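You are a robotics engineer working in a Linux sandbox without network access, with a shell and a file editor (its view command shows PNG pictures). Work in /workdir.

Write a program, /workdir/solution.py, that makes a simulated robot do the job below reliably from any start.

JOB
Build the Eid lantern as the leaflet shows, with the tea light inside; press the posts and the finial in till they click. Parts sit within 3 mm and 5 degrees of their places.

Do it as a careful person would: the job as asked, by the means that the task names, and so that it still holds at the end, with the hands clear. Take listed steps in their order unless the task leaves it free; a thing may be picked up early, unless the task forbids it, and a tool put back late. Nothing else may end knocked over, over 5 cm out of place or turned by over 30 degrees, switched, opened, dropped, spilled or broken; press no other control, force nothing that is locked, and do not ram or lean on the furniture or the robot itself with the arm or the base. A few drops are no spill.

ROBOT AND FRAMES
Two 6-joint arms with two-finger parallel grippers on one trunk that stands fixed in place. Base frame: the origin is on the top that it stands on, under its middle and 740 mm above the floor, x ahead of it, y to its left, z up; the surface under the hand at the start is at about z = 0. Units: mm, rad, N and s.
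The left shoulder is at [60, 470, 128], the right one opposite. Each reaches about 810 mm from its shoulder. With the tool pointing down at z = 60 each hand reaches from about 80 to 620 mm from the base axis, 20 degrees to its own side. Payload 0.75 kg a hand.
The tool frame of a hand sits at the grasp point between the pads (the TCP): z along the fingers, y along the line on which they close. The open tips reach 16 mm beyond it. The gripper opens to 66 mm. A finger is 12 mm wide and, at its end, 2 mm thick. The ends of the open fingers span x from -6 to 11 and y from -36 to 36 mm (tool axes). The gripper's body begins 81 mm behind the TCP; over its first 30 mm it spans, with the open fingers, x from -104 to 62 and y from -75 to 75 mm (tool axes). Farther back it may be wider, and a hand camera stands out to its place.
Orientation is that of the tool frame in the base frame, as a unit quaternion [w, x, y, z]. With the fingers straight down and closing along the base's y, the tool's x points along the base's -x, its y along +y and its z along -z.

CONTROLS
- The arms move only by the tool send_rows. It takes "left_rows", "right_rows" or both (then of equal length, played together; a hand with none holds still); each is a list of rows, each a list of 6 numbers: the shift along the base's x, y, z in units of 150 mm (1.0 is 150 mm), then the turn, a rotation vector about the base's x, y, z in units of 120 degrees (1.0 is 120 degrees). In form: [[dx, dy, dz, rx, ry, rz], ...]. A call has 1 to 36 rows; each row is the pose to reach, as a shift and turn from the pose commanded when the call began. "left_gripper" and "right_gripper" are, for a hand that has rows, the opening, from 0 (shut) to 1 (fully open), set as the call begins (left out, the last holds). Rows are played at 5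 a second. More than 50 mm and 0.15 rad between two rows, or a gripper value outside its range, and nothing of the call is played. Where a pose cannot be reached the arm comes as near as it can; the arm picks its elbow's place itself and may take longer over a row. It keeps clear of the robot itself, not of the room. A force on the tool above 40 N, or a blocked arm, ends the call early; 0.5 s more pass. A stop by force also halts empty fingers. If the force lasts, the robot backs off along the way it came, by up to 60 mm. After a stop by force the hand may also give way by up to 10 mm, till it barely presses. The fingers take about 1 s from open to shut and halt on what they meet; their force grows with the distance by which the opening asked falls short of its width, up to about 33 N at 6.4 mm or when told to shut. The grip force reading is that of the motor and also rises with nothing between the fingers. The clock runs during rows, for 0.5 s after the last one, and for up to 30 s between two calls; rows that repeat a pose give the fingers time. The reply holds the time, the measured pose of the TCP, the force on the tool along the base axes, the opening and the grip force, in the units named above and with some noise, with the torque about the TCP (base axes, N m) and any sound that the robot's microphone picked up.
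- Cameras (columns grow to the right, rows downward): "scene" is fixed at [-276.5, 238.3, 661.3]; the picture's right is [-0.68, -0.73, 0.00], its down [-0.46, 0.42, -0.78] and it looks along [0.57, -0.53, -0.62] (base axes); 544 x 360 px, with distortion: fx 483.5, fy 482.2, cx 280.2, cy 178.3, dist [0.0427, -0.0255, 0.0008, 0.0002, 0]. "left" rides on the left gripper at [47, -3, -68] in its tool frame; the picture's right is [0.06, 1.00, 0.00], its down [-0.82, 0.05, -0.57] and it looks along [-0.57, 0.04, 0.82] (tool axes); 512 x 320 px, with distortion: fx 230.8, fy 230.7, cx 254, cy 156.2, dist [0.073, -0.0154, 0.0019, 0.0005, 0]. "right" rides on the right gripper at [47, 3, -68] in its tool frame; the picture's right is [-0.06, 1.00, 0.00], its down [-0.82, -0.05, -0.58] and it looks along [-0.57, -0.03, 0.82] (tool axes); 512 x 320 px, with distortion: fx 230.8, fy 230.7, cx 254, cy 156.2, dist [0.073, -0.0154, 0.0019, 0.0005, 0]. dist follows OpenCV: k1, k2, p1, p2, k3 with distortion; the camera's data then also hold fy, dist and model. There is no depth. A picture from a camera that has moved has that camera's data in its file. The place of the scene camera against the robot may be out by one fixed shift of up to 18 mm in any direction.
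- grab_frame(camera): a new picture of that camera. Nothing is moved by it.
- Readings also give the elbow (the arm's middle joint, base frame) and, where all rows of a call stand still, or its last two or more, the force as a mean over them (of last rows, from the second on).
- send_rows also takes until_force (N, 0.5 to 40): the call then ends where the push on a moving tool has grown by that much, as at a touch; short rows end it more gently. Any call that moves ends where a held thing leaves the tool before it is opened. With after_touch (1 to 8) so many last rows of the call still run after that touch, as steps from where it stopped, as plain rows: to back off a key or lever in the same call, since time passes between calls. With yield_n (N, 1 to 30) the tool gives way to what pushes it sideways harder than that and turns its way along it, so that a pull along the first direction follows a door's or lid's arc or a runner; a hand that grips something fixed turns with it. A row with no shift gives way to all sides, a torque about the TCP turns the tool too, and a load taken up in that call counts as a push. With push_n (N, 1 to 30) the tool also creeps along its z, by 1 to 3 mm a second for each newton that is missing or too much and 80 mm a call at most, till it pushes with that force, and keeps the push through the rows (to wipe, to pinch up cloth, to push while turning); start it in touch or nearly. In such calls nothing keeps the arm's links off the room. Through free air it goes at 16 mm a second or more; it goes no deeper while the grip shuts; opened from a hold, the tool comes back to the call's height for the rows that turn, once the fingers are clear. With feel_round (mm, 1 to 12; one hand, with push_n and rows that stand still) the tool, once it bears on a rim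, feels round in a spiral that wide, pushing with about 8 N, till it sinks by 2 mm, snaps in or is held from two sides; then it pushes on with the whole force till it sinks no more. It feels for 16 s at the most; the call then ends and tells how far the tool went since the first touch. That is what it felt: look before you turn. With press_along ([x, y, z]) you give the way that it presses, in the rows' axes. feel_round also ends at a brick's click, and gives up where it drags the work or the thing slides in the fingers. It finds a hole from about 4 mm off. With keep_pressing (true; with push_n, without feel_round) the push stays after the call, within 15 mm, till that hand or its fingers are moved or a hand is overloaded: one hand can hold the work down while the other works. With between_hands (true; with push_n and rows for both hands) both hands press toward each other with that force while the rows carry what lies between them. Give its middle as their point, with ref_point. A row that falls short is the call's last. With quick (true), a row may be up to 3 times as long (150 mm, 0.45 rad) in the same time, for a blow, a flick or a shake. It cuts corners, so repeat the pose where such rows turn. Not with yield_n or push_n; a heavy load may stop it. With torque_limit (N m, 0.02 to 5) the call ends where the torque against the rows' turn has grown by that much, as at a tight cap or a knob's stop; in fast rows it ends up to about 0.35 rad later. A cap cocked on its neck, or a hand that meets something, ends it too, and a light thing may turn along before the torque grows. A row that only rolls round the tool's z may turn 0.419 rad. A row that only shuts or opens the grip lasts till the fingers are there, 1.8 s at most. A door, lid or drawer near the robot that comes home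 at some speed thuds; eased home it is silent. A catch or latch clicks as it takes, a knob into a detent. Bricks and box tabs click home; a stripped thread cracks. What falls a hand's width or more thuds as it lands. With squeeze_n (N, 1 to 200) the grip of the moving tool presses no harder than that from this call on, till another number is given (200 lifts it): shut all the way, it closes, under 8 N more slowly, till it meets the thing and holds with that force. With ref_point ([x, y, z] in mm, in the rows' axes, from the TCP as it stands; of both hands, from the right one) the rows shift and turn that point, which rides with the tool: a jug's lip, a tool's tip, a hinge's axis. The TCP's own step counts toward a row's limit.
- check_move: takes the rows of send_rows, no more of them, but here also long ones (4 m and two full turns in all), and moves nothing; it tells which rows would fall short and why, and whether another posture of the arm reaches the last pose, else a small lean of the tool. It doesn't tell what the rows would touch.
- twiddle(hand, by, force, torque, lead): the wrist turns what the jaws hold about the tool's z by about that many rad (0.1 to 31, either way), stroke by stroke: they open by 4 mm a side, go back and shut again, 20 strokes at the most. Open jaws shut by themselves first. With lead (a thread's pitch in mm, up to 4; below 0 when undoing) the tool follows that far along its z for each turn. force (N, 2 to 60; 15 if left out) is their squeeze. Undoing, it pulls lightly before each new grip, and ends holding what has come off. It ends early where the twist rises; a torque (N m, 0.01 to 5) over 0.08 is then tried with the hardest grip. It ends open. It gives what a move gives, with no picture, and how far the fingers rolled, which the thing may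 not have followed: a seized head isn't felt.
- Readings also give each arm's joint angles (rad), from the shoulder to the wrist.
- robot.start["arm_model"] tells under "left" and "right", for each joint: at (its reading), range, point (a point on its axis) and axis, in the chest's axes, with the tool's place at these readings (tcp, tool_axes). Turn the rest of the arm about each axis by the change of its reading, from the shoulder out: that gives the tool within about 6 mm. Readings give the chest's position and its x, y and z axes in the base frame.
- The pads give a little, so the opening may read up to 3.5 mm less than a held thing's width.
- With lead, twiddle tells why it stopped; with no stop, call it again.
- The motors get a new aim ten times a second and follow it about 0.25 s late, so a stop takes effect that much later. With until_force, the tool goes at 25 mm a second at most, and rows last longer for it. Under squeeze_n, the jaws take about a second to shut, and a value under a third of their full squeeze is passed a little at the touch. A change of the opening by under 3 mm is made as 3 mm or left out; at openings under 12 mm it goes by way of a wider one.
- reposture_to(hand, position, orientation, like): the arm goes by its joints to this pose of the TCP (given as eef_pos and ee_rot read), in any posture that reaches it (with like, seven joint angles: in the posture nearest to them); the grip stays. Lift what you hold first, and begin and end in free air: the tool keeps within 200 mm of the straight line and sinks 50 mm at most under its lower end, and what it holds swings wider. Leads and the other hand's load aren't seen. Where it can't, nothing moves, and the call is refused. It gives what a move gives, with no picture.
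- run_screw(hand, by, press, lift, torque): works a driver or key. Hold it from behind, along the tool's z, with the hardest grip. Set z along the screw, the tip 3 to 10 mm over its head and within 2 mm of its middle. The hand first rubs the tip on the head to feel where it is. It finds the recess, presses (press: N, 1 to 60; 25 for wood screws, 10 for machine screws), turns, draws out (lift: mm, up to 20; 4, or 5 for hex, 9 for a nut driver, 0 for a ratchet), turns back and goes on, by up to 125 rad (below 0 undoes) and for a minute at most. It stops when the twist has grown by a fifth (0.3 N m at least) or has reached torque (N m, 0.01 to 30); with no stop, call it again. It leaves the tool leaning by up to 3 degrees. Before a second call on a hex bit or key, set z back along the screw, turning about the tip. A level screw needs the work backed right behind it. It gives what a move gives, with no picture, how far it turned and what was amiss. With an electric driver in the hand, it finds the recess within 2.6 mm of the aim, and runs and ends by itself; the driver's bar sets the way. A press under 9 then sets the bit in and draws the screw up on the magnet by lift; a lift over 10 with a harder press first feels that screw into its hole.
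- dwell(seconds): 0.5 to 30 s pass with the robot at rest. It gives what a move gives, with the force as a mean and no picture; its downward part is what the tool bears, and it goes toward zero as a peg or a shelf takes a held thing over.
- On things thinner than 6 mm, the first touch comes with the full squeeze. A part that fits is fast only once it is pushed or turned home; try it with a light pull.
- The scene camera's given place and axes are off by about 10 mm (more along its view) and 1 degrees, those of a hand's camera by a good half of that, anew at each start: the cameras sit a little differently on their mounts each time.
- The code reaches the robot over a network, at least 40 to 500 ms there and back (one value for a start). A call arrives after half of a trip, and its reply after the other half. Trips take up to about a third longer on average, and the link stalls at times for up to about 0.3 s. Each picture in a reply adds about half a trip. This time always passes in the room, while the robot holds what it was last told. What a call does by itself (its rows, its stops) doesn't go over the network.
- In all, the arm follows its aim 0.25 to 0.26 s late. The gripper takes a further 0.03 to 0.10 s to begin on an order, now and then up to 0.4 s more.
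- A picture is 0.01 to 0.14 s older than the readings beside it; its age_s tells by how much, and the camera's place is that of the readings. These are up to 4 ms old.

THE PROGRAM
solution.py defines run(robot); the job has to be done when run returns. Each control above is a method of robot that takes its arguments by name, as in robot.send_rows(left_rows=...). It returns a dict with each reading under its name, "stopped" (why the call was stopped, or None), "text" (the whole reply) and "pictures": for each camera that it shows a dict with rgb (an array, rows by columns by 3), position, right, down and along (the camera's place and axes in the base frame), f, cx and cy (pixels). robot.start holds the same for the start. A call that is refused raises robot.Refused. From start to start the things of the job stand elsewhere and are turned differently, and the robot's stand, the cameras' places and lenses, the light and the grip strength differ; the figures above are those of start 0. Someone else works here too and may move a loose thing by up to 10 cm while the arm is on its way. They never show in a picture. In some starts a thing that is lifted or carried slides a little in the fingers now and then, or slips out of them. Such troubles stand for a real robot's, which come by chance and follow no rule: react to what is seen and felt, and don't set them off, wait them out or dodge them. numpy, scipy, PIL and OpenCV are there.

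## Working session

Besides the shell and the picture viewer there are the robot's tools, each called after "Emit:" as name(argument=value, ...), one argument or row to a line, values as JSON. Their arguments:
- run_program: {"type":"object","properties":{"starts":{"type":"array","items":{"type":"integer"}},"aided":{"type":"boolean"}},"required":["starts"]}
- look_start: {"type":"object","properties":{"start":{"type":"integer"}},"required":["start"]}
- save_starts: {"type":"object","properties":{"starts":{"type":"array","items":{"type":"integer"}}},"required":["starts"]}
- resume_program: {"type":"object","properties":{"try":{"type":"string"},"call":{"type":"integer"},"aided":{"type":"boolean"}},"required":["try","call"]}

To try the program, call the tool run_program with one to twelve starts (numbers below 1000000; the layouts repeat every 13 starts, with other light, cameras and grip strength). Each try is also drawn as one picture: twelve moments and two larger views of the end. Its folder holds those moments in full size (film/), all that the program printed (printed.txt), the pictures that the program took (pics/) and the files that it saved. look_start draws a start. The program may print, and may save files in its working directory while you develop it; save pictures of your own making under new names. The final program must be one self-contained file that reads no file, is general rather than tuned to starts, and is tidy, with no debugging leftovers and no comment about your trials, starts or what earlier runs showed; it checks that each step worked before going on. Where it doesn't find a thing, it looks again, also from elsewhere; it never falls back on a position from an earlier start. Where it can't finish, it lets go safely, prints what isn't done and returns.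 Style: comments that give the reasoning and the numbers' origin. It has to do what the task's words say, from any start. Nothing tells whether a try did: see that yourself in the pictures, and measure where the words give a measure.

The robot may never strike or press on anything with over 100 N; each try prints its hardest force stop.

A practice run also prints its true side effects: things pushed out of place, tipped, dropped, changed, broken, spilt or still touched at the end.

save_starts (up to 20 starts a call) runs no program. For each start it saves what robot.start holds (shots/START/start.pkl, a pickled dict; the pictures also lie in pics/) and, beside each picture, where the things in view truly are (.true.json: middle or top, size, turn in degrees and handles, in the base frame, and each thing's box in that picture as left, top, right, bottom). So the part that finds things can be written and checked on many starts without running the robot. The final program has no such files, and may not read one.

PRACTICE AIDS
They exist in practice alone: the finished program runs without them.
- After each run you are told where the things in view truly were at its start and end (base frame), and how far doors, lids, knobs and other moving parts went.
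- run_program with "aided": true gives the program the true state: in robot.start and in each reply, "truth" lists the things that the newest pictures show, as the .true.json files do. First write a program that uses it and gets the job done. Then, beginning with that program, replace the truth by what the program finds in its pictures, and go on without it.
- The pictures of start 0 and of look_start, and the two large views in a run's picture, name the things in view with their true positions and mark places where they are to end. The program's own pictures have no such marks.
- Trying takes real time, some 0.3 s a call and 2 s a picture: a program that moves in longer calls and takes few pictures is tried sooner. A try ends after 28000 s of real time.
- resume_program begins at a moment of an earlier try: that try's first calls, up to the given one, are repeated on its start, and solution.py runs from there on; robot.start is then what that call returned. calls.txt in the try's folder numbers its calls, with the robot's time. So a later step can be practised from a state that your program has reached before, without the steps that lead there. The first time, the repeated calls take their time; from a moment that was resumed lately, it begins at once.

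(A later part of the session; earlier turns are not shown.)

```bash
cd /workdir && cat src/g_job.py
```

```text
# ---------------------------------------------------------------- grips and seats

class Grip:
    """How a part is taken: its width between the pads, their opening on the way to it, a function that
    lists the tool's poses for the part's pose, and whether the pads lie on flat faces. Grips are deep, since
    a part may slide down. `views` says how far aside of those poses, and above, the camera sees how it sits."""

    def __init__(self, width, opening, poses, flats=False, views=((0, 45), (0, 85))):
        self.width, self.opening, self.poses, self.flats, self.views = width, opening, poses, flats, views


class Seat:
    """A part's pose on another thing, the turns about its z that are as good, and the height above it
    at which a near miss leaves the part."""

    def __init__(self, on, T, turns, rim):
        self.on, self.pose, self.turns, self.rim = on, T, turns, rim


def pinch(point, heading, lean=0.0):
    """The tool's pose with its fingertips at a point."""
    return shift(*point) @ aimed(heading, lean * DEG) @ shift(*-FINGERTIP)


def post_poses(T):
    return [T @ pinch((0, 0, POST_LENGTH - 25), heading, lean) for heading in QUARTERS for lean in range(0, 25, 4)]


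def fallen_post_poses(places, angles, roll=0):
    """At places along it, at angles to it (0 is from its top) and rolled against its faces, with the tips
    5 mm past its axis, and without the rest of it meeting the hand."""
    grips = [pinch((0, 0, z), way + off * DEG, a) @ shift(z=5)
             for z, way, a, off in itertools.product(places, QUARTERS, angles, sorted({roll, -roll}))]
    grips = [G for G in grips if HAND.distance(apply(inv(G), POST.cloud())) > 5]
    return lambda T: [T @ G for G in grips]


def panel_poses(T):
    """It leans in its slot, and the fingers will set it upright. The camera has to see its near lower corner,
    so the more the hand must lean for reach, the nearer to that edge it grips. Beyond 12 degrees the upper
    corner would be in the pads' shadow; then it grips in the middle, where a slide won't turn the panel."""
    T = flat(*T[:2, 3], yaw_of(T), T[2, 3])
    across = {lean: 22 - 0.7 * lean - PANEL_WIDTH / 2 if lean <= 12 else 0 for lean in range(0, 49, 4)}
    return [T @ turn(Z * a) @ pinch((x, 0, PANEL_HEIGHT - 20), 0, lean) for a in HALVES for lean, x in across.items()]


def tea_light_poses(T, headings=ALL_ROUND, leans=(0,), height=RING_HEIGHT):
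    """As low on its wall as the ring will let the fingertips go."""
    return [pinch(T[:3, 3] + (height + abs(lean) / 10) * Z, heading, lean) @ shift(x=1.5)
            for heading in headings for lean in leans]


def tipped_light_poses(T, headings, leans):
    """Across its middle, with the tips 6 mm past that."""
    middle = apply(T, (0, 0, TEA_LIGHT_HEIGHT / 2))
    return [pinch(middle, heading, lean) @ shift(z=6) for heading in headings for lean in leans]


def roof_poses(T):
    return [T @ pinch((0, 0, COLLAR_TOP - 16), heading, lean) for heading in QUARTERS for lean in (0, 8, 16, 24)]


def finial_poses(T, leans=(32,), ways=(np.pi,), rolls=(0, 14, -14)):
    """High on the barrel, with the tips past its axis to a millimetre over the table. It has to be stood up
    by a quarter turn, so the hand leans a third of that toward the peg, and the rest back over the roof."""
    x, y, z = apply(T, (0, 0, 12))
    along = flat(x, y, np.arctan2(T[1, 2], T[0, 2]), z)
    return [along @ turn(X * roll * DEG) @ pinch((0, 0, 0), way, lean) @ shift(z=6.5)
            for way in ways for lean in leans for roll in rolls]


def lying_crescent_poses(T, skews):
    """Across the crescent, with the hand not rolled: it is 3 mm thick on 23 mm of width, and would tip over."""
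    middle, along = apply(T, (0, 0, CRESCENT_MIDDLE)), np.arctan2(T[1, 2], T[0, 2])
    return [pinch(middle, along + way + skew * DEG, lean) @ shift(z=5)
            for way in HALVES for skew in skews for lean in range(-32, 33, 8)]


def crescent_poses(T, yaw):
    """For the standing finial: on the crescent's solid foot, with the pads in the plane that it is to take."""
    return [pinch(apply(T, (0, 0, 20)), yaw + a, lean) for a in HALVES for lean in range(0, 45, 4)]


POST_GRIP = Grip(16, 36, post_poses, True)
TEA_LIGHT_GRIP = Grip(38, 62, tea_light_poses)
# A panel's height shows only from the side, and so do the posts under the roof.
PANEL_GRIP = Grip(2, 20, panel_poses, True, [(aside, 45) for aside in (-70, 70, -45, 45)])
ROOF_GRIP = Grip(28, 50, roof_poses, False, [(aside, 45) for aside in (125, -125, 90, -90)])
FINIAL_GRIP = Grip(18, 27, finial_poses)
# Held near its top and at 60 degrees at most, a post can be stood up with the hand clear of the table.
POST_BY_TOP = Grip(16, 30, fallen_post_poses((85, 70), range(-60, 61, 10)), True)
# Held square to its axis, a tipped tea light is brought from overturned to 53 degrees by leans of 40 each way.
TIPPED_LIGHT_GRIP = Grip(38, 56, lambda T: [T @ G for G in tipped_light_poses(np.eye(4), QUARTERS[1::2], (91, -91))])
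# For fetching them out of a tight spot, any grip will do.
POST_ANYHOW = [Grip(16, 28, fallen_post_poses((50, 70, 30, 92, 8), range(-130, 131, 10), roll), True)
               for roll in (0, 16, 32)]
TEA_LIGHT_ANYHOW = Grip(38, 56, lambda T: tea_light_poses(T, leans=(0, 12, -12, 24, -24, 36)))
FINIAL_ANYHOW = Grip(18, 27, lambda T: finial_poses(T, range(-32, 33, 8), HALVES, range(-28, 29, 14)))
# The crescent's rim is round, so the pads may meet it askew. Where it stands on that, they take its faces.
FINIAL_BY_RIM = Grip(23.4, 31, lambda T: lying_crescent_poses(T, (0, 13, -13)))
FINIAL_BY_FACES = Grip(3, 24, lambda T: lying_crescent_poses(T, (0,)), True)


def squared(T, flats):
    """A thing's pose in the tool frame once the pads have shut on it: its axis lies between them,
    and with `flats` a pair of its faces lies against them. What is taken askew on purpose stays so."""
    axis = T[:3, 2]
    if abs(axis[1]) > 0.15:
        return T
    T = shift(*FINGERTIP) @ turn(np.cross(axis, unit(axis * (1, 0, 1)))) @ shift(*-FINGERTIP) @ T
    if flats:
        T = T @ turn(Z * wrap(np.arctan2(T[1, 1], T[1, 0]), 90 * DEG))
    return shift(y=-T[1, 3]) @ T


# ---------------------------------------------------------------- taking parts and putting them down

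class Handling(Bench):
    JOSTLED = spread([1.5, 1.5, 0], [0, 0, 0.8])
    # The pads keep a part in their plane to a few tenths; within it, it may sit anyhow.
    IN_GRIP = spread([1, 0.2, 1], [0.35, 1.5, 0.35])
    CREEP = spread([0.3, 0.05, 0.5], [0.05, 0.3, 0.05])
    DROPPED = spread([1.5, 1.5, 3], [3, 3, 3])
    FAST = spread([0.1] * 3, [0.1, 0.1, 0.3])
    # Where room is scarce, less will do; last of all a fingertip may graze an edge.
    ROOMS = (4, 1.5, 0, -1)
    earlier_clicks = 0

    def see(self, *things):
        """Learn from a new picture. Returns those of the things that it does not show."""
        picture = self.arm.look()
        if self.held:
            self.follow_slide(picture)
        missing = self.study(picture, *things)
        if not missing:
            return []
        for root in {thing.root() for thing in missing} - {self.held}:
            self.world.doubt(root, self.sweep_spread.get(root, self.DROPPED) * 0.6)
        return self.study(picture, *things)

    def reconsider(self, picture, part, poses, play):
        """A part's long edges can hide from a plain fit that it has shifted along them. So other poses are
        tried, each give or take `play`, and one is taken if it fits clearly better. Returns whether one is."""
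        world, kept = self.world, part.pose
        best, cov, fit = kept, world.cov.copy(), world.fit([picture], [part])
        merit, count = fit.merits[part] + 0.03, fit.counts[part]
        for T in poses:
            world.put(part, T, play, part.on)
            fit = world.fit([picture], [part])
            if fit.merits[part] > merit and fit.counts[part] > 0.6 * count and fit.shows(part):
                best, merit = fit.poses[part], fit.merits[part]
        part.pose, world.cov = best, cov
        return best is not kept

    def follow_slide(self, picture):
        """The held part may have slid down in the fingers."""
        part, up = self.held, self.arm.tool()[2, :3]
        self.world.doubt(part, self.CREEP)
        # A round part may also roll. One with flat faces turns only as far as its weight has a lever.
        flats = part in self.posts + self.panels
        lever = np.linalg.norm(np.cross(apply(part.pose, part.shape.corners.mean(0)) - FINGERTIP, up))
        play = spread([1.5, 0.15, 2.5], [0.3, 0.8 + lever / 5, 0.3]) if flats else spread([1.5, 0.3, 2.5], [1, 4, 2])
        lower = [shift(*-drop * up) @ squared(part.pose, flats) for drop in (1, 5, 9, 13)]
        if self.reconsider(picture, part, lower, play):
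            self.world.doubt(part, self.IN_GRIP)

    def jostled(self, thing):
        """A thing may have slid a little since it was last seen, and panels may lean the other way."""
        self.world.doubt(thing, self.JOSTLED)
        for panel in self.panels:
            if panel.on is thing is self.rack:
                self.world.doubt(panel, spread([0.3, 0.5, 0], [2, 0, 0.3]))

    def over(self, seat, height, a=0.0):
        return self.world.where(seat.on) @ seat.pose @ flat(0, 0, a, height)

    def way_to(self, part, grip, T, seat=None, ignore=(), coming=(), room=4):
        """Which of a grip's poses is best for a part at T; None if there is none. The hand is to reach the
        seat with it, and to be 12 mm clear of obstacles yet to come, as pressing drags the base that far."""
        obstacles, poses = self.obstacles([part, *ignore]), grip.poses(T)

        def suits(k):
            ends = [self.over(seat, seat.rim, a) @ inv(T) @ poses[k] for a in seat.turns] if seat else []
            return (all(self.best([poses[k]], grip.opening, cloud, 12) is not None for cloud in coming)
                    and (not seat or self.best(ends, grip.width, obstacles, 6, 30) is not None))
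        # What it lies on is no obstacle, as the grips are made to stay just clear of that.
        under = (np.linalg.norm(obstacles[:, :2] - T[:2, 3], axis=1) < 6) & (obstacles[:, 2] < T[2, 3] + 5)
        standing = obstacles[obstacles[:, 2] > obstacles[under, 2].max(initial=0) + 1]
        return self.best(poses, grip.opening, standing, room, suits=suits)

    def first_with_room(self, part, grips, rooms):
        """The first of some grips that leaves the most room, else the last."""
        T = self.world.where(part)
        roomy = (grip for room in rooms for grip in grips if self.way_to(part, grip, T, room=room) is not None)
        return next(roomy, grips[-1])

    def take(self, part, grip, seat=None, ignore=()):
        """Shut the fingers on a part, with a look from 60 and from 20 mm above."""
        arm, world, root = self.arm, self.world, part.root()
        # A part is looked for together with what it is on. But the roof hides that, and on the roof
        # the finial hardly shows from above, gold on gold.
        under = part if part is self.roof else part.on or part
        sought = (under,) if under is self.roof else (under, part)
        for _ in range(4):
            for room in self.ROOMS:
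                k = self.way_to(part, grip, world.where(part), seat, ignore, room=room)
                if k is not None:
                    break
            else:
                raise Trouble(f"the hand finds no way to take the {part.name}")

            def above(height):
                return self.reachable(backed(grip.poses(world.where(part))[k], height))
            self.travel(above(60), grip.opening)
            self.jostled(root)
            # The less room there is, the higher up the hand begins to feel its way.
            for height in (20, 11 - room):
                missing, idle = self.see(*sought), arm.force[2]
                if missing or not arm.straight(above(height)):
                    break
            if under in missing:
                self.search(root)
                continue
            if root is not self.base:
                self.homes[part] = Seat(part.on, part.pose, HALVES, RACK_DEPTH)
            if missing:
                raise Lost(f"the {part.name} is not where it was")
            if arm.stopped == "out of reach":
                continue
            if arm.force[2] > idle + 7 or not arm.funnel(FINGERTIP, apply(above(0), FINGERTIP), 3.5):
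                arm.relax()
            arm.grip(0)
            # The pads give, so the opening reads up to 3.5 mm short; on nothing they read 0.
            # A loose post may be caught by two of its edges, which are 22.6 mm apart.
            if max(grip.width - 4.5, 0.4) < arm.opening < (23 if root in self.posts else grip.width + 2):
                flats = grip.flats and arm.opening < grip.width + 2
                world.put(part, squared(inv(arm.tool()) @ world.where(part), flats), self.IN_GRIP, arm)
                self.held = part
                return
            arm.grip(grip.opening)
        raise Trouble(f"the {part.name} could not be gripped")

    def pick(self, part, grip, seat=None, ignore=()):
        """Take a part and lift it till it is clear of everything."""
        self.take(part, grip, seat, ignore)
        T = self.world.where(part)
        around = apply(inv(T), self.obstacles())
        lift = next(h for h in range(22, 400, 10) if part.shape.distance(around - h * T[2, :3]) > 6)
        self.arm.straight(self.reachable(raised(self.arm.tool(), lift)), 10, free=False)
        if part is self.finial:
            # Its roll hardly shows before it is taken, and a fit meets the crescent only from within 10 degrees.
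            rolled = [part.pose @ turn(Z * roll * DEG) for roll in range(-75, 91, 15)]
            self.reconsider(self.arm.look(), part, rolled, spread([1.5, 0.3, 2.5], [4, 4, 3]))
            self.world.doubt(part, spread([0, 0, 0], [4, 1, 2]))

    def let_go(self, T, on, opening, play):
        """Open and rise. The part is then thought to be at T on what carries it, give or take `play`."""
        if self.arm.opening < opening - 3:
            self.arm.relax()
            self.arm.grip(opening)
        self.world.put(self.held, T, play, on)
        self.held = None
        self.rise(45)
        self.jostled(self.base)

    def lay(self, T):
        """Lower the held part onto the table or the board, at T, and let go."""
        arm, part = self.arm, self.held
        self.travel(raised(T @ inv(part.pose), 25))
        self.see(part)
        arm.straight(raised(T @ inv(part.pose), 8), 10)
        arm.funnel(part.pose[:3, 3], T[:3, 3] - 3 * Z)
        opening = arm.opening + (20 if part in self.posts else 11)
        self.let_go(T, None, opening, self.sweep_spread[part] * (1, 1, 0.1, 1, 1, 1))

    def set_down(self):
        """Lower whatever is between the fingers till something bears it, and open them."""
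        arm = self.arm
        if arm.holding > 0.4:
            arm.funnel(FINGERTIP, apply(arm.tool(), FINGERTIP) * (1, 1, 0))
< truncated lines 283-413 >
...> -1.5,
                                       range(10, 81, 10))
            shoves += [(room(middle + way * s), s, way) for s in list(free)[-1:] if s >= 30]
        shoves = [shove for shove in shoves if shove[0] > min(room(middle), 20)]
        tilts = [(lean, 0) for lean in (0, 20, -20, 38, -38)] + [(0, roll) for roll in (20, -20, 42, -42)]
        hands = [aimed(a, lean * DEG, roll * DEG) @ shift(*-FINGERTIP) for a in ALL_ROUND[::2] for lean, roll in tilts]
        for _, length, way in sorted(shoves, key=lambda shove: -shove[0]):
            behind = ((middle - corners) @ way).max() + 12
            starts = [shift(*middle - way * behind) @ hand for hand in hands]

            def suits(k):
                stops = [shift(*way * s) @ starts[k] for s in np.linspace(0, length + 12, 9)]
                return (all(arm.joints_for(U) is not None and self.clearance(U, standing, 0) > 1 for U in stops)
                        and all(self.may_go_down(U, 4) for U in stops[4::4]))
            k = self.best(starts, 0, standing, 1, suits=suits)
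            if k is not None:
                return starts[k], way * (length + 12)
        return None

    def shove(self, part):
        """Push a small part out of a place where the hand can't take it, and find it again."""
        arm, way = self.arm, self.way_to_shove(part)
        if way:
            start, step = way
            self.travel(raised(start, 35), 0)
            middle, before = part.shape.corners.mean(0), part.pose
            self.see(part)
            start = shift(*apply(part.pose, middle) - apply(before, middle)) @ start
            arm.straight(raised(start, 7))
            if not arm.funnel(FINGERTIP, apply(start, FINGERTIP), 3.5):
                # The tips have touched down, and would jam if they were dragged along.
                start = raised(arm.tool(), 3)
                arm.relax()
                arm.straight(start, free=False)
            arm.straight(shift(*step) @ start, 10, free=False)
            self.rise(45)
        self.search(part)

    def visit(self, part, grip):
        """Whether one of a grip's views shows a part. If they miss what it stands on, too, that is sought first."""
        missing = []
        for _ in range(2):
            if part.on in missing:
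                self.search(part.root())
            for aside, height in grip.views:
                views = [self.reachable(raised(T, height) @ shift(y=aside)) for T in grip.poses(self.world.where(part))]
                k = self.best(views, self.arm.opening, self.obstacles(), headroom=0)
                if k is not None:
                    self.travel(views[k])
                    missing = self.see(part.on, part)
                    if not missing:
                        return True
        return False

    def seated(self, part):
        """Whether a part was last seen down in its seat and upright. A near miss leaves it 4 mm high or more."""
        off = inv(self.seats[part].pose) @ part.pose
        near = np.linalg.norm(off[:2, 3]) < 3 and abs(off[2, 3]) < 2.5
        return part.on is self.seats[part].on and near and tilt_of(off) < 3 * DEG

    def sits(self, part, grip):
        if not self.visit(part, grip):
            raise Lost(f"the {part.name} is not seen in its place")
        return self.seated(part)

    def recover(self, part, grip):
        """Find a lost part. Near its slot in the rack or near its seat, it may have dropped into that;
        a post may also have landed beside the hole, standing on its peg."""
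        if self.held:
            # The fingers may have caught it again by a thin end, such as the tea light's flame.
            self.arm.grip(0)
            self.set_down()
        last, self.held = self.world.where(part)[:2, 3], None
        self.world.put(part, self.world.where(part), self.DROPPED)
        self.rise(45)
        for seat in (self.homes.get(part), self.seats[part]):
            if seat and seat.on and np.linalg.norm(self.over(seat, 0)[:2, 3] - last) < 40:
                self.world.put(part, seat.pose, self.DROPPED, seat.on)
                seen = self.visit(part, grip)
                if part in self.posts:
                    beside = [seat.pose @ shift(x, y, PEG_LENGTH) for x in (-9, 0, 9) for y in (-9, 0, 9)]
                    if self.reconsider(self.arm.look(), part, beside, spread([4, 4, 1], [0.5, 0.5, 12])):
                        self.world.put(part, part.pose, self.DROPPED, seat.on)
                        seen = self.visit(part, grip)
                if seen:
                    return
        self.search(part)


# ---------------------------------------------------------------- the job

class Job(Handling):
    def __init__(self, robot):
        super().__init__(robot)
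        self.to_do = self.posts + [self.tea_light] + self.panels + [self.roof, self.finial]

    def plan(self):
        """Every part's seat, in the leaflet's order.

        The hand will stand the finial up pointing square to the green panels, and its wrist can't do
        that along the line from the shoulder. So the purple panels are to face more nearly that way."""
        x, y, _ = abs(apply(inv(self.base.pose), self.arm.shoulder))
        purple = 0.0 if y > x else 90 * DEG
        self.seats = {post: Seat(self.base, socket, QUARTERS, PEG_LENGTH) for post, socket in zip(self.posts, SOCKETS)}
        self.seats[self.tea_light] = Seat(self.base, shift(z=BASE_TOP), QUARTERS, RING_HEIGHT)
        panels = sorted(self.panels, key=lambda panel: panel.shape is not PANELS["purple"])
        for panel, side in zip(panels, purple + QUARTERS[[0, 2, 1, 3]]):
            self.seats[panel] = Seat(self.base, turn(Z * side) @ shift(y=42, z=BASE_TOP), HALVES, POST_LENGTH)
        self.seats[self.roof] = Seat(self.base, shift(z=POST_TOP - EAVE_DEPTH), QUARTERS, EAVE_DEPTH)
        self.seats[self.finial] = Seat(self.roof, flat(0, 0, purple + 90 * DEG, COLLAR_TOP), HALVES, FINIAL_PEG)

    @property
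    def crescent_grip(self):
        return Grip(3, 28, lambda T: crescent_poses(T, yaw_of(self.over(self.seats[self.finial], 0))), True,
                    [(aside, 45) for aside in (95, -95, 70, -70)])

    def free(self, part):
        """Move a small part aside if the hand won't be able to take it once the earlier parts are in.
        Returns whether it is then ready to be taken."""
        if part is self.tea_light and tilt_of(part.pose) > 60 * DEG:
            self.turn_up(part)
            return False
        grip, anyhow = TEA_LIGHT_GRIP, [TEA_LIGHT_ANYHOW]
        if part is self.finial:
            lies_flat = abs(part.pose[2, 0]) < 0.5
            grip, anyhow = FINIAL_GRIP, [FINIAL_ANYHOW, FINIAL_BY_RIM if lies_flat else FINIAL_BY_FACES]
        order = list(self.seats)
        earlier = [t for t in order[:order.index(part)] if t.root() is not self.base]
        coming = [apply(self.over(self.seats[t], 0), t.shape.cloud()) for t in earlier]
        if self.way_to(part, grip, self.world.where(part), None, earlier, coming) is None:
            self.pick(part, self.first_with_room(part, anyhow, self.ROOMS))
            self.lay(self.free_spot(part.shape.rest, grip, earlier, coming))
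        return True

    def stand_up(self, post):
        """Stand a fallen post on its peg. If it has to be taken in a way that won't do for that,
        it is laid down where there is room for a better grip."""
        self.pick(post, self.first_with_room(post, [POST_BY_TOP] + POST_ANYHOW, [1.5]))
        try:
            self.lay(self.free_spot(shift(z=PEG_LENGTH), POST_GRIP))
        except Trouble:
            self.lay(self.free_spot(shift(z=8) @ turn(X * 90 * DEG) @ shift(z=-POST_LENGTH / 2), POST_BY_TOP))

    def turn_up(self, light):
        """Right a tipped tea light. It balances at 65 degrees, so from 53 it sinks onto its foot. Where there is
        no room for the grip that this takes, it is first carried as it lies to where there is."""
        # It is round, so its x is counted as level.
        T = light.pose = light.pose @ turn(Z * np.arctan2(-light.pose[2, 0], light.pose[2, 1]))
        if self.way_to(light, TIPPED_LIGHT_GRIP, T, room=1.5) is not None:
            self.pick(light, TIPPED_LIGHT_GRIP)
            self.lay(self.free_spot(tipped(53), TEA_LIGHT_GRIP))
        else:
            # Its two rims hold it like a ball, with the pads up to 48 degrees askew. Between the posts
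            # the hand has to be square to the base.
            headings = [a for a in yaw_of(self.base.pose) + ALL_ROUND if abs(about_z(a)[:, 1] @ T[:3, 2]) < 0.75]
            self.pick(light, Grip(38.5, 52, lambda U: tipped_light_poses(U, headings, range(-36, 37, 6))))
            self.lay(self.free_spot(tipped(tilt_of(T) / DEG), TIPPED_LIGHT_GRIP))
        self.search(light)

    def set_post(self, post):
        seat = self.seats[post]
        if tilt_of(self.world.where(post)) > 10 * DEG:
            self.stand_up(post)
            return False
        if self.seated(post):
            self.take(post, POST_GRIP)
        else:
            self.pick(post, POST_GRIP, seat)
            self.enter(seat, 36, 5, 8)
        return self.click(seat)

    def set_tea_light(self, light):
        """Square to the base, the hand's body passes between the posts."""
        seat = self.seats[light]
        square_on = Grip(38, 52, lambda T: tea_light_poses(T, yaw_of(self.base.pose) + QUARTERS, height=9))
        if not self.seated(light):
            if light.on is self.base:
                self.pick(light, square_on, ignore=self.posts)
            elif self.free(light):
                self.pick(light, TEA_LIGHT_GRIP)
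            else:
                return False
            # It is round, so it is counted as turned the way that the hand holds it.
            light.pose = light.pose @ turn(Z * -yaw_of(aimed(0) @ light.pose))
            self.enter(seat, 44, 0.5, 3, ignore=self.posts + [self.base])
            self.let_go(seat.pose, self.base, 45, spread([1, 1, 2], [3, 3, 0.01]))
        return self.sits(light, square_on)

    def set_panel(self, panel):
        arm, world, seat = self.arm, self.world, self.seats[panel]
        if not self.seated(panel):
            self.pick(panel, PANEL_GRIP, seat)
            a = self.enter(seat, 2, POST_LENGTH - 14, 0)
            # It goes down till it stands, or till the fingers are about to meet a post.
            posts = np.vstack([apply(world.where(post), POST.cloud()) for post in self.posts])
            lowest = next(h for h in range(0, 200, 2)
                          if self.clearance(self.over(seat, h, a) @ inv(panel.pose), posts, load=False) > 1)
            arm.funnel(panel.pose[:3, 3], self.over(seat, lowest + 1)[:3, 3], 15, 6)
            # The grooves leave it only its height, and it ends no higher than where it is let go.
            drop = (inv(self.over(seat, 0)) @ world.where(panel))[2, 3]
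            self.let_go(seat.pose, self.base, 16, spread([0.3, 0.3, np.clip(drop / 2, 0.7, 3)], [0.2] * 3))
        return self.sits(panel, PANEL_GRIP)

    def set_roof(self, roof):
        """The roof hides the lantern from the hand's camera, so that is looked at from both sides."""
        seat = self.seats[roof]
        if not self.seated(roof):
            self.pick(roof, ROOF_GRIP, seat)
            self.enter(seat, 50, 0, 4, ((110, 35), (-110, 35)))
            self.let_go(seat.pose, self.base, 44, spread([1.5, 1.5, 2.5], [2, 2, 1.5]))
        return self.sits(roof, ROOF_GRIP)

    def set_finial(self, finial):
        """The grip that stands it up holds it from the side, where the wrist gives way under a press.
        So it is only stood in its hole. Then flat pads on the crescent turn it true, and press it from above."""
        seat = self.seats[finial]
        if finial.on is None:
            self.free(finial)
            roughly = Seat(seat.on, seat.pose, np.add.outer(HALVES, np.arange(-30, 31, 15) * DEG).ravel(), seat.rim)
            self.pick(finial, FINIAL_GRIP, roughly)
            a = self.enter(roughly, 20, 3, 3)
            self.let_go(seat.pose @ flat(0, 0, a, 1), seat.on, 36, spread([0.3, 0.3, 1], [1.5, 1.5, 4]))
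        if not self.visit(finial, self.crescent_grip):
            raise Lost("the finial does not stand in its hole")
        self.take(finial, self.crescent_grip)
        return self.click(seat) and self.sits(finial, self.crescent_grip)

    def do(self, step, part, grip):
        """Repeat a step till it works. A part that is lost on the way is found again. After any other trouble
        a held part is put back, to be taken afresh; if that goes on, a small one is pushed to where it lies better."""
        self.earlier_clicks, troubles, last = self.arm.clicks, 0, None
        for _ in range(16):
            try:
                if isinstance(last, Lost):
                    self.recover(part, grip)
                elif self.held:
                    self.put_back()
                elif last and troubles > 1 and part is not self.roof and part.on is None:
                    self.shove(part)
                last = None
                if step(part):
                    return
            except Lost as loss:
                last = loss
            except Trouble as trouble:
                last, troubles = trouble, troubles + 1
                if troubles == 6:
                    raise
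        raise Trouble(f"the {part.name} does not stay in its place")

    def make_room(self):
        """Where this fails, it is tried again when the part's turn has come."""
        for part, grip in ((self.tea_light, TEA_LIGHT_GRIP), (self.finial, FINIAL_GRIP)):
            with contextlib.suppress(Trouble):
                self.do(self.free, part, grip)

    def assemble(self):
        steps = {POST: (self.set_post, POST_GRIP), TEA_LIGHT: (self.set_tea_light, TEA_LIGHT_GRIP),
                 ROOF: (self.set_roof, ROOF_GRIP), FINIAL: (self.set_finial, self.crescent_grip)}
        for part in [part for part in self.seats if part in self.to_do]:
            step, grip = steps.get(part.shape, (self.set_panel, PANEL_GRIP))
            self.do(step, part, grip)
            self.to_do.remove(part)

    def withdraw(self):
        """Take the hand away. What it still holds is put back, or else set down where it is."""
            if self.held:
                self.put_back()
        with contextlib.suppress(Trouble, Lost):
            self.set_down()
        self.held = None
        with contextlib.suppress(Trouble):
            self.rise(80)


def run(robot):
    job = Job(robot)
    try:
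        job.survey()
        job.plan()
        job.make_room()
        job.assemble()
        print("The lantern is built.")
    except Exception as trouble:  # whatever it was, the hand must not be left holding or pressing
        print(f"Stopped: {trouble}. Not in place: {', '.join(part.name for part in job.to_do)}.")
    job.withdraw()
```

```bash
cd /workdir && sed -n 280,416p src/g_job.py
```

```text
        arm = self.arm
        if arm.holding > 0.4:
            arm.funnel(FINGERTIP, apply(arm.tool(), FINGERTIP) * (1, 1, 0))
            arm.relax()
            arm.grip(arm.opening + 15)

    def put_back(self):
        """Return the held part to where it was taken from."""
        part, home = self.held, self.homes[self.held]
        if home.on is None:
            self.lay(home.pose)
        else:
            self.enter(home, 20, 2, 3)
            self.let_go(home.pose, home.on, self.arm.opening + 15, self.DROPPED / 2)

    def on_board(self, spot, margin):
        if not self.world.known(self.board):
            return False
        return (np.abs(apply(inv(self.board.pose), (*spot, 0))[:2]) < BOARD.corners[:, :2].max(0) - margin).all()

    def free_spot(self, rest, grip, ignore=(), coming=()):
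        """The nearest place in which to lay the held part, resting so, with ample room to take it by `grip`."""
        arm, part, obstacles = self.arm, self.held, self.obstacles()
        here, radius = self.world.where(part)[:2, 3], max(np.abs(apply(rest, part.shape.corners)[:, :2]).max(), 35) + 15
        standing = obstacles[obstacles[:, 2] > BOARD_TOP + 1]
        # If it sits rolled in the fingers, it is laid down rolled, to keep the hand off the table.
        rolls = (0, 90, -90, 180) if part in self.posts else sorted(range(-90, 91, 10), key=abs)
        rests = [rest @ turn(Z * roll * DEG) for roll in rolls]
        rest = next((T for T in rests if off_table(T @ inv(part.pose))), rest)
        spots = [np.array([x, y]) for x in range(130, 520, 25) for y in range(-600, -80, 25)]
        spots = [spot for spot in spots if 220 < np.linalg.norm(arm.shoulder[:2] - spot) < 490]
        for room, spot in itertools.product((12, 5), sorted(spots, key=lambda p: np.linalg.norm(p - here))):
            # It has to be the bare table, or the bare board well within its edges.
            near = obstacles[np.linalg.norm(obstacles[:, :2] - spot, axis=1) < radius, 2]
            if len(near) and not (near.max() < BOARD_TOP + 1 and self.on_board(spot, radius - 10)):
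                continue
            inward = np.arctan2(*(arm.shoulder[:2] - spot)[::-1])
            lies = [flat(*spot, inward + a, near.max(initial=0)) @ rest for a in ALL_ROUND[::2]]
            hands = [T @ inv(part.pose) for T in lies]

            def roomy(k):
                return self.way_to(part, grip, lies[k], None, ignore, coming, room) is not None
            # The upright tea light has room in all its turns or in none.
            if grip is not TEA_LIGHT_GRIP or roomy(0):
                k = self.best(hands, grip.opening, standing,
                              suits=lambda k: roomy(k) and self.free_route(raised(hands[k], 25)))
                if k is not None:
                    return lies[k]
        raise Trouble(f"there is no free spot for the {part.name}")

    def hover(self, seat, a, looks):
        """Bring the held part over its seat by way of some (aside, height) looks. Returns what they miss."""
        for n, (aside, height) in enumerate(looks):
            T = self.over(seat, seat.rim + height, a) @ inv(self.held.pose)
            if aside:
                views = [T @ shift(abs(aside) / 4, aside * share) for share in (1, 0.8, 0.6)]
                self.travel(next((U for U in views if self.arm.joints_for(U) is not None), self.reachable(views[0])))
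            elif n:
                self.arm.straight(T, 10)
            else:
                self.travel(T)
            if not n:
                self.jostled(seat.on.root())
            missing = self.see(seat.on, self.held)
            if missing:
                return missing
        if looks[-1][0]:
            self.travel(self.over(seat, seat.rim + 25, a) @ inv(self.held.pose))
            self.arm.straight(self.over(seat, seat.rim + 10, a) @ inv(self.held.pose), 10)
        return []

    def enter(self, seat, opening, goal, newtons, looks=((0, 22), (0, 9)), ignore=()):
        """Lower the held part to `goal` mm above its seat and press with so many newtons; with none, it has
        to get there freely. It is in once a picture shows it clearly below the rim, or the fingertips down
        on the rim; else it is tried again, also a little aside. Returns the turn that was used."""
        arm, world, part = self.arm, self.world, self.held
        low = part.shape.corners[:, 2].min()
        # How far the pictures may be out: a panel is seen edge-on, and the finial is small and round.
        unsure = (4, 0.3) if part in self.panels else (1.2, 1.2) if part is self.finial else (0.6, 0.6)
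        for aside in np.array([(0, 0), (0, 0), (0.4, 1), (-0.4, -1), (1, -0.4), (-1, 0.4), (0, 0)]) * unsure:
            ends = [self.over(seat, seat.rim, a) @ inv(part.pose) for a in seat.turns]
            k = self.best(ends, opening, self.obstacles(ignore), 2.5)
            if k is None:
                raise Trouble(f"the hand finds no way to bring the {part.name} to its place")
            missing = self.hover(seat, seat.turns[k], looks)
            if seat.on in missing:
                self.search(seat.on.root())
            if missing:
                continue
            tip = apply(part.pose, (0, 0, low))
            for height, give in ((seat.rim + 1.5, 6), (goal, 2.5)):
                freely = arm.funnel(tip, apply(self.over(seat, height + low), (*aside, 0)), 2.5, give)
            if newtons:
                arm.push(tip, newtons)
            world.doubt(part, self.IN_GRIP)
            self.jostled(seat.on.root())
            # From here the roof hides what it is put on.
            self.see(*([part] if part is self.roof else [seat.on, part]))
            height, tips = apply(inv(self.over(seat, 0)) @ arm.tool(), [part.pose[:3, 3], FINGERTIP])[:, 2]
            if (newtons or freely) and (height < max(seat.rim - 3.5, (seat.rim + goal) / 2) or tips < seat.rim + 1.5):
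                return seat.turns[k]
            arm.relax()
            arm.straight(raised(arm.tool(), max(seat.rim - height, 0) + 15), 10, free=False)
        raise Trouble(f"the {part.name} does not go into its place")

    def click(self, seat):
        """Press the held part ever harder till the microphone hears it click, and let go. Returns whether it did.
        The force is taken off slowly, since a jerk can pop the part out again."""
        arm, part = self.arm, self.held
        place = inv(self.world.where(seat.on)) @ self.world.where(part)
        for newtons in range(12, 31, 4):
            if arm.clicks <= self.earlier_clicks:
                arm.push(part.pose[:3, 3], newtons)
        arm.relax(10)
        arm.grip(36)
        clicked = arm.clicks > self.earlier_clicks
        self.let_go(seat.pose if clicked else place, seat.on, 36, self.FAST if clicked else self.DROPPED / 2)
        return clicked

    def way_to_shove(self, part):
        """The tool's pose and its step for pushing a part toward more room with the shut fingertips, or None."""
        arm, T = self.arm, self.world.where(part)
        corners, obstacles = apply(T, part.shape.corners), self.obstacles([part])
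        floor = corners[:, 2].min()
        middle = np.r_[(corners.min(0) + corners.max(0))[:2] / 2, floor + 5]
        standing = obstacles[obstacles[:, 2] > floor + 3]

        def room(p):
            """Tall things count as nearer, and so do the ends of the arm's reach and of the area."""
            away = np.linalg.norm(standing[:, :2] - p[:2], axis=1) - 0.6 * np.minimum(standing[:, 2] - floor, 120)
            return min(away.min(), 480 - np.linalg.norm((p - arm.shoulder)[:2]), *(p[:2] - self.AREA[0] - 40))
        shoves = []
        for way in (about_z(a)[:, 0] for a in ALL_ROUND):
            free = itertools.takewhile(lambda s: part.shape.distance(apply(inv(T), standing - way * s)) > -1.5,
                                       range(10, 81, 10))
            shoves += [(room(middle + way * s), s, way) for s in list(free)[-1:] if s >= 30]
        shoves = [shove for shove in shoves if shove[0] > min(room(middle), 20)]
```

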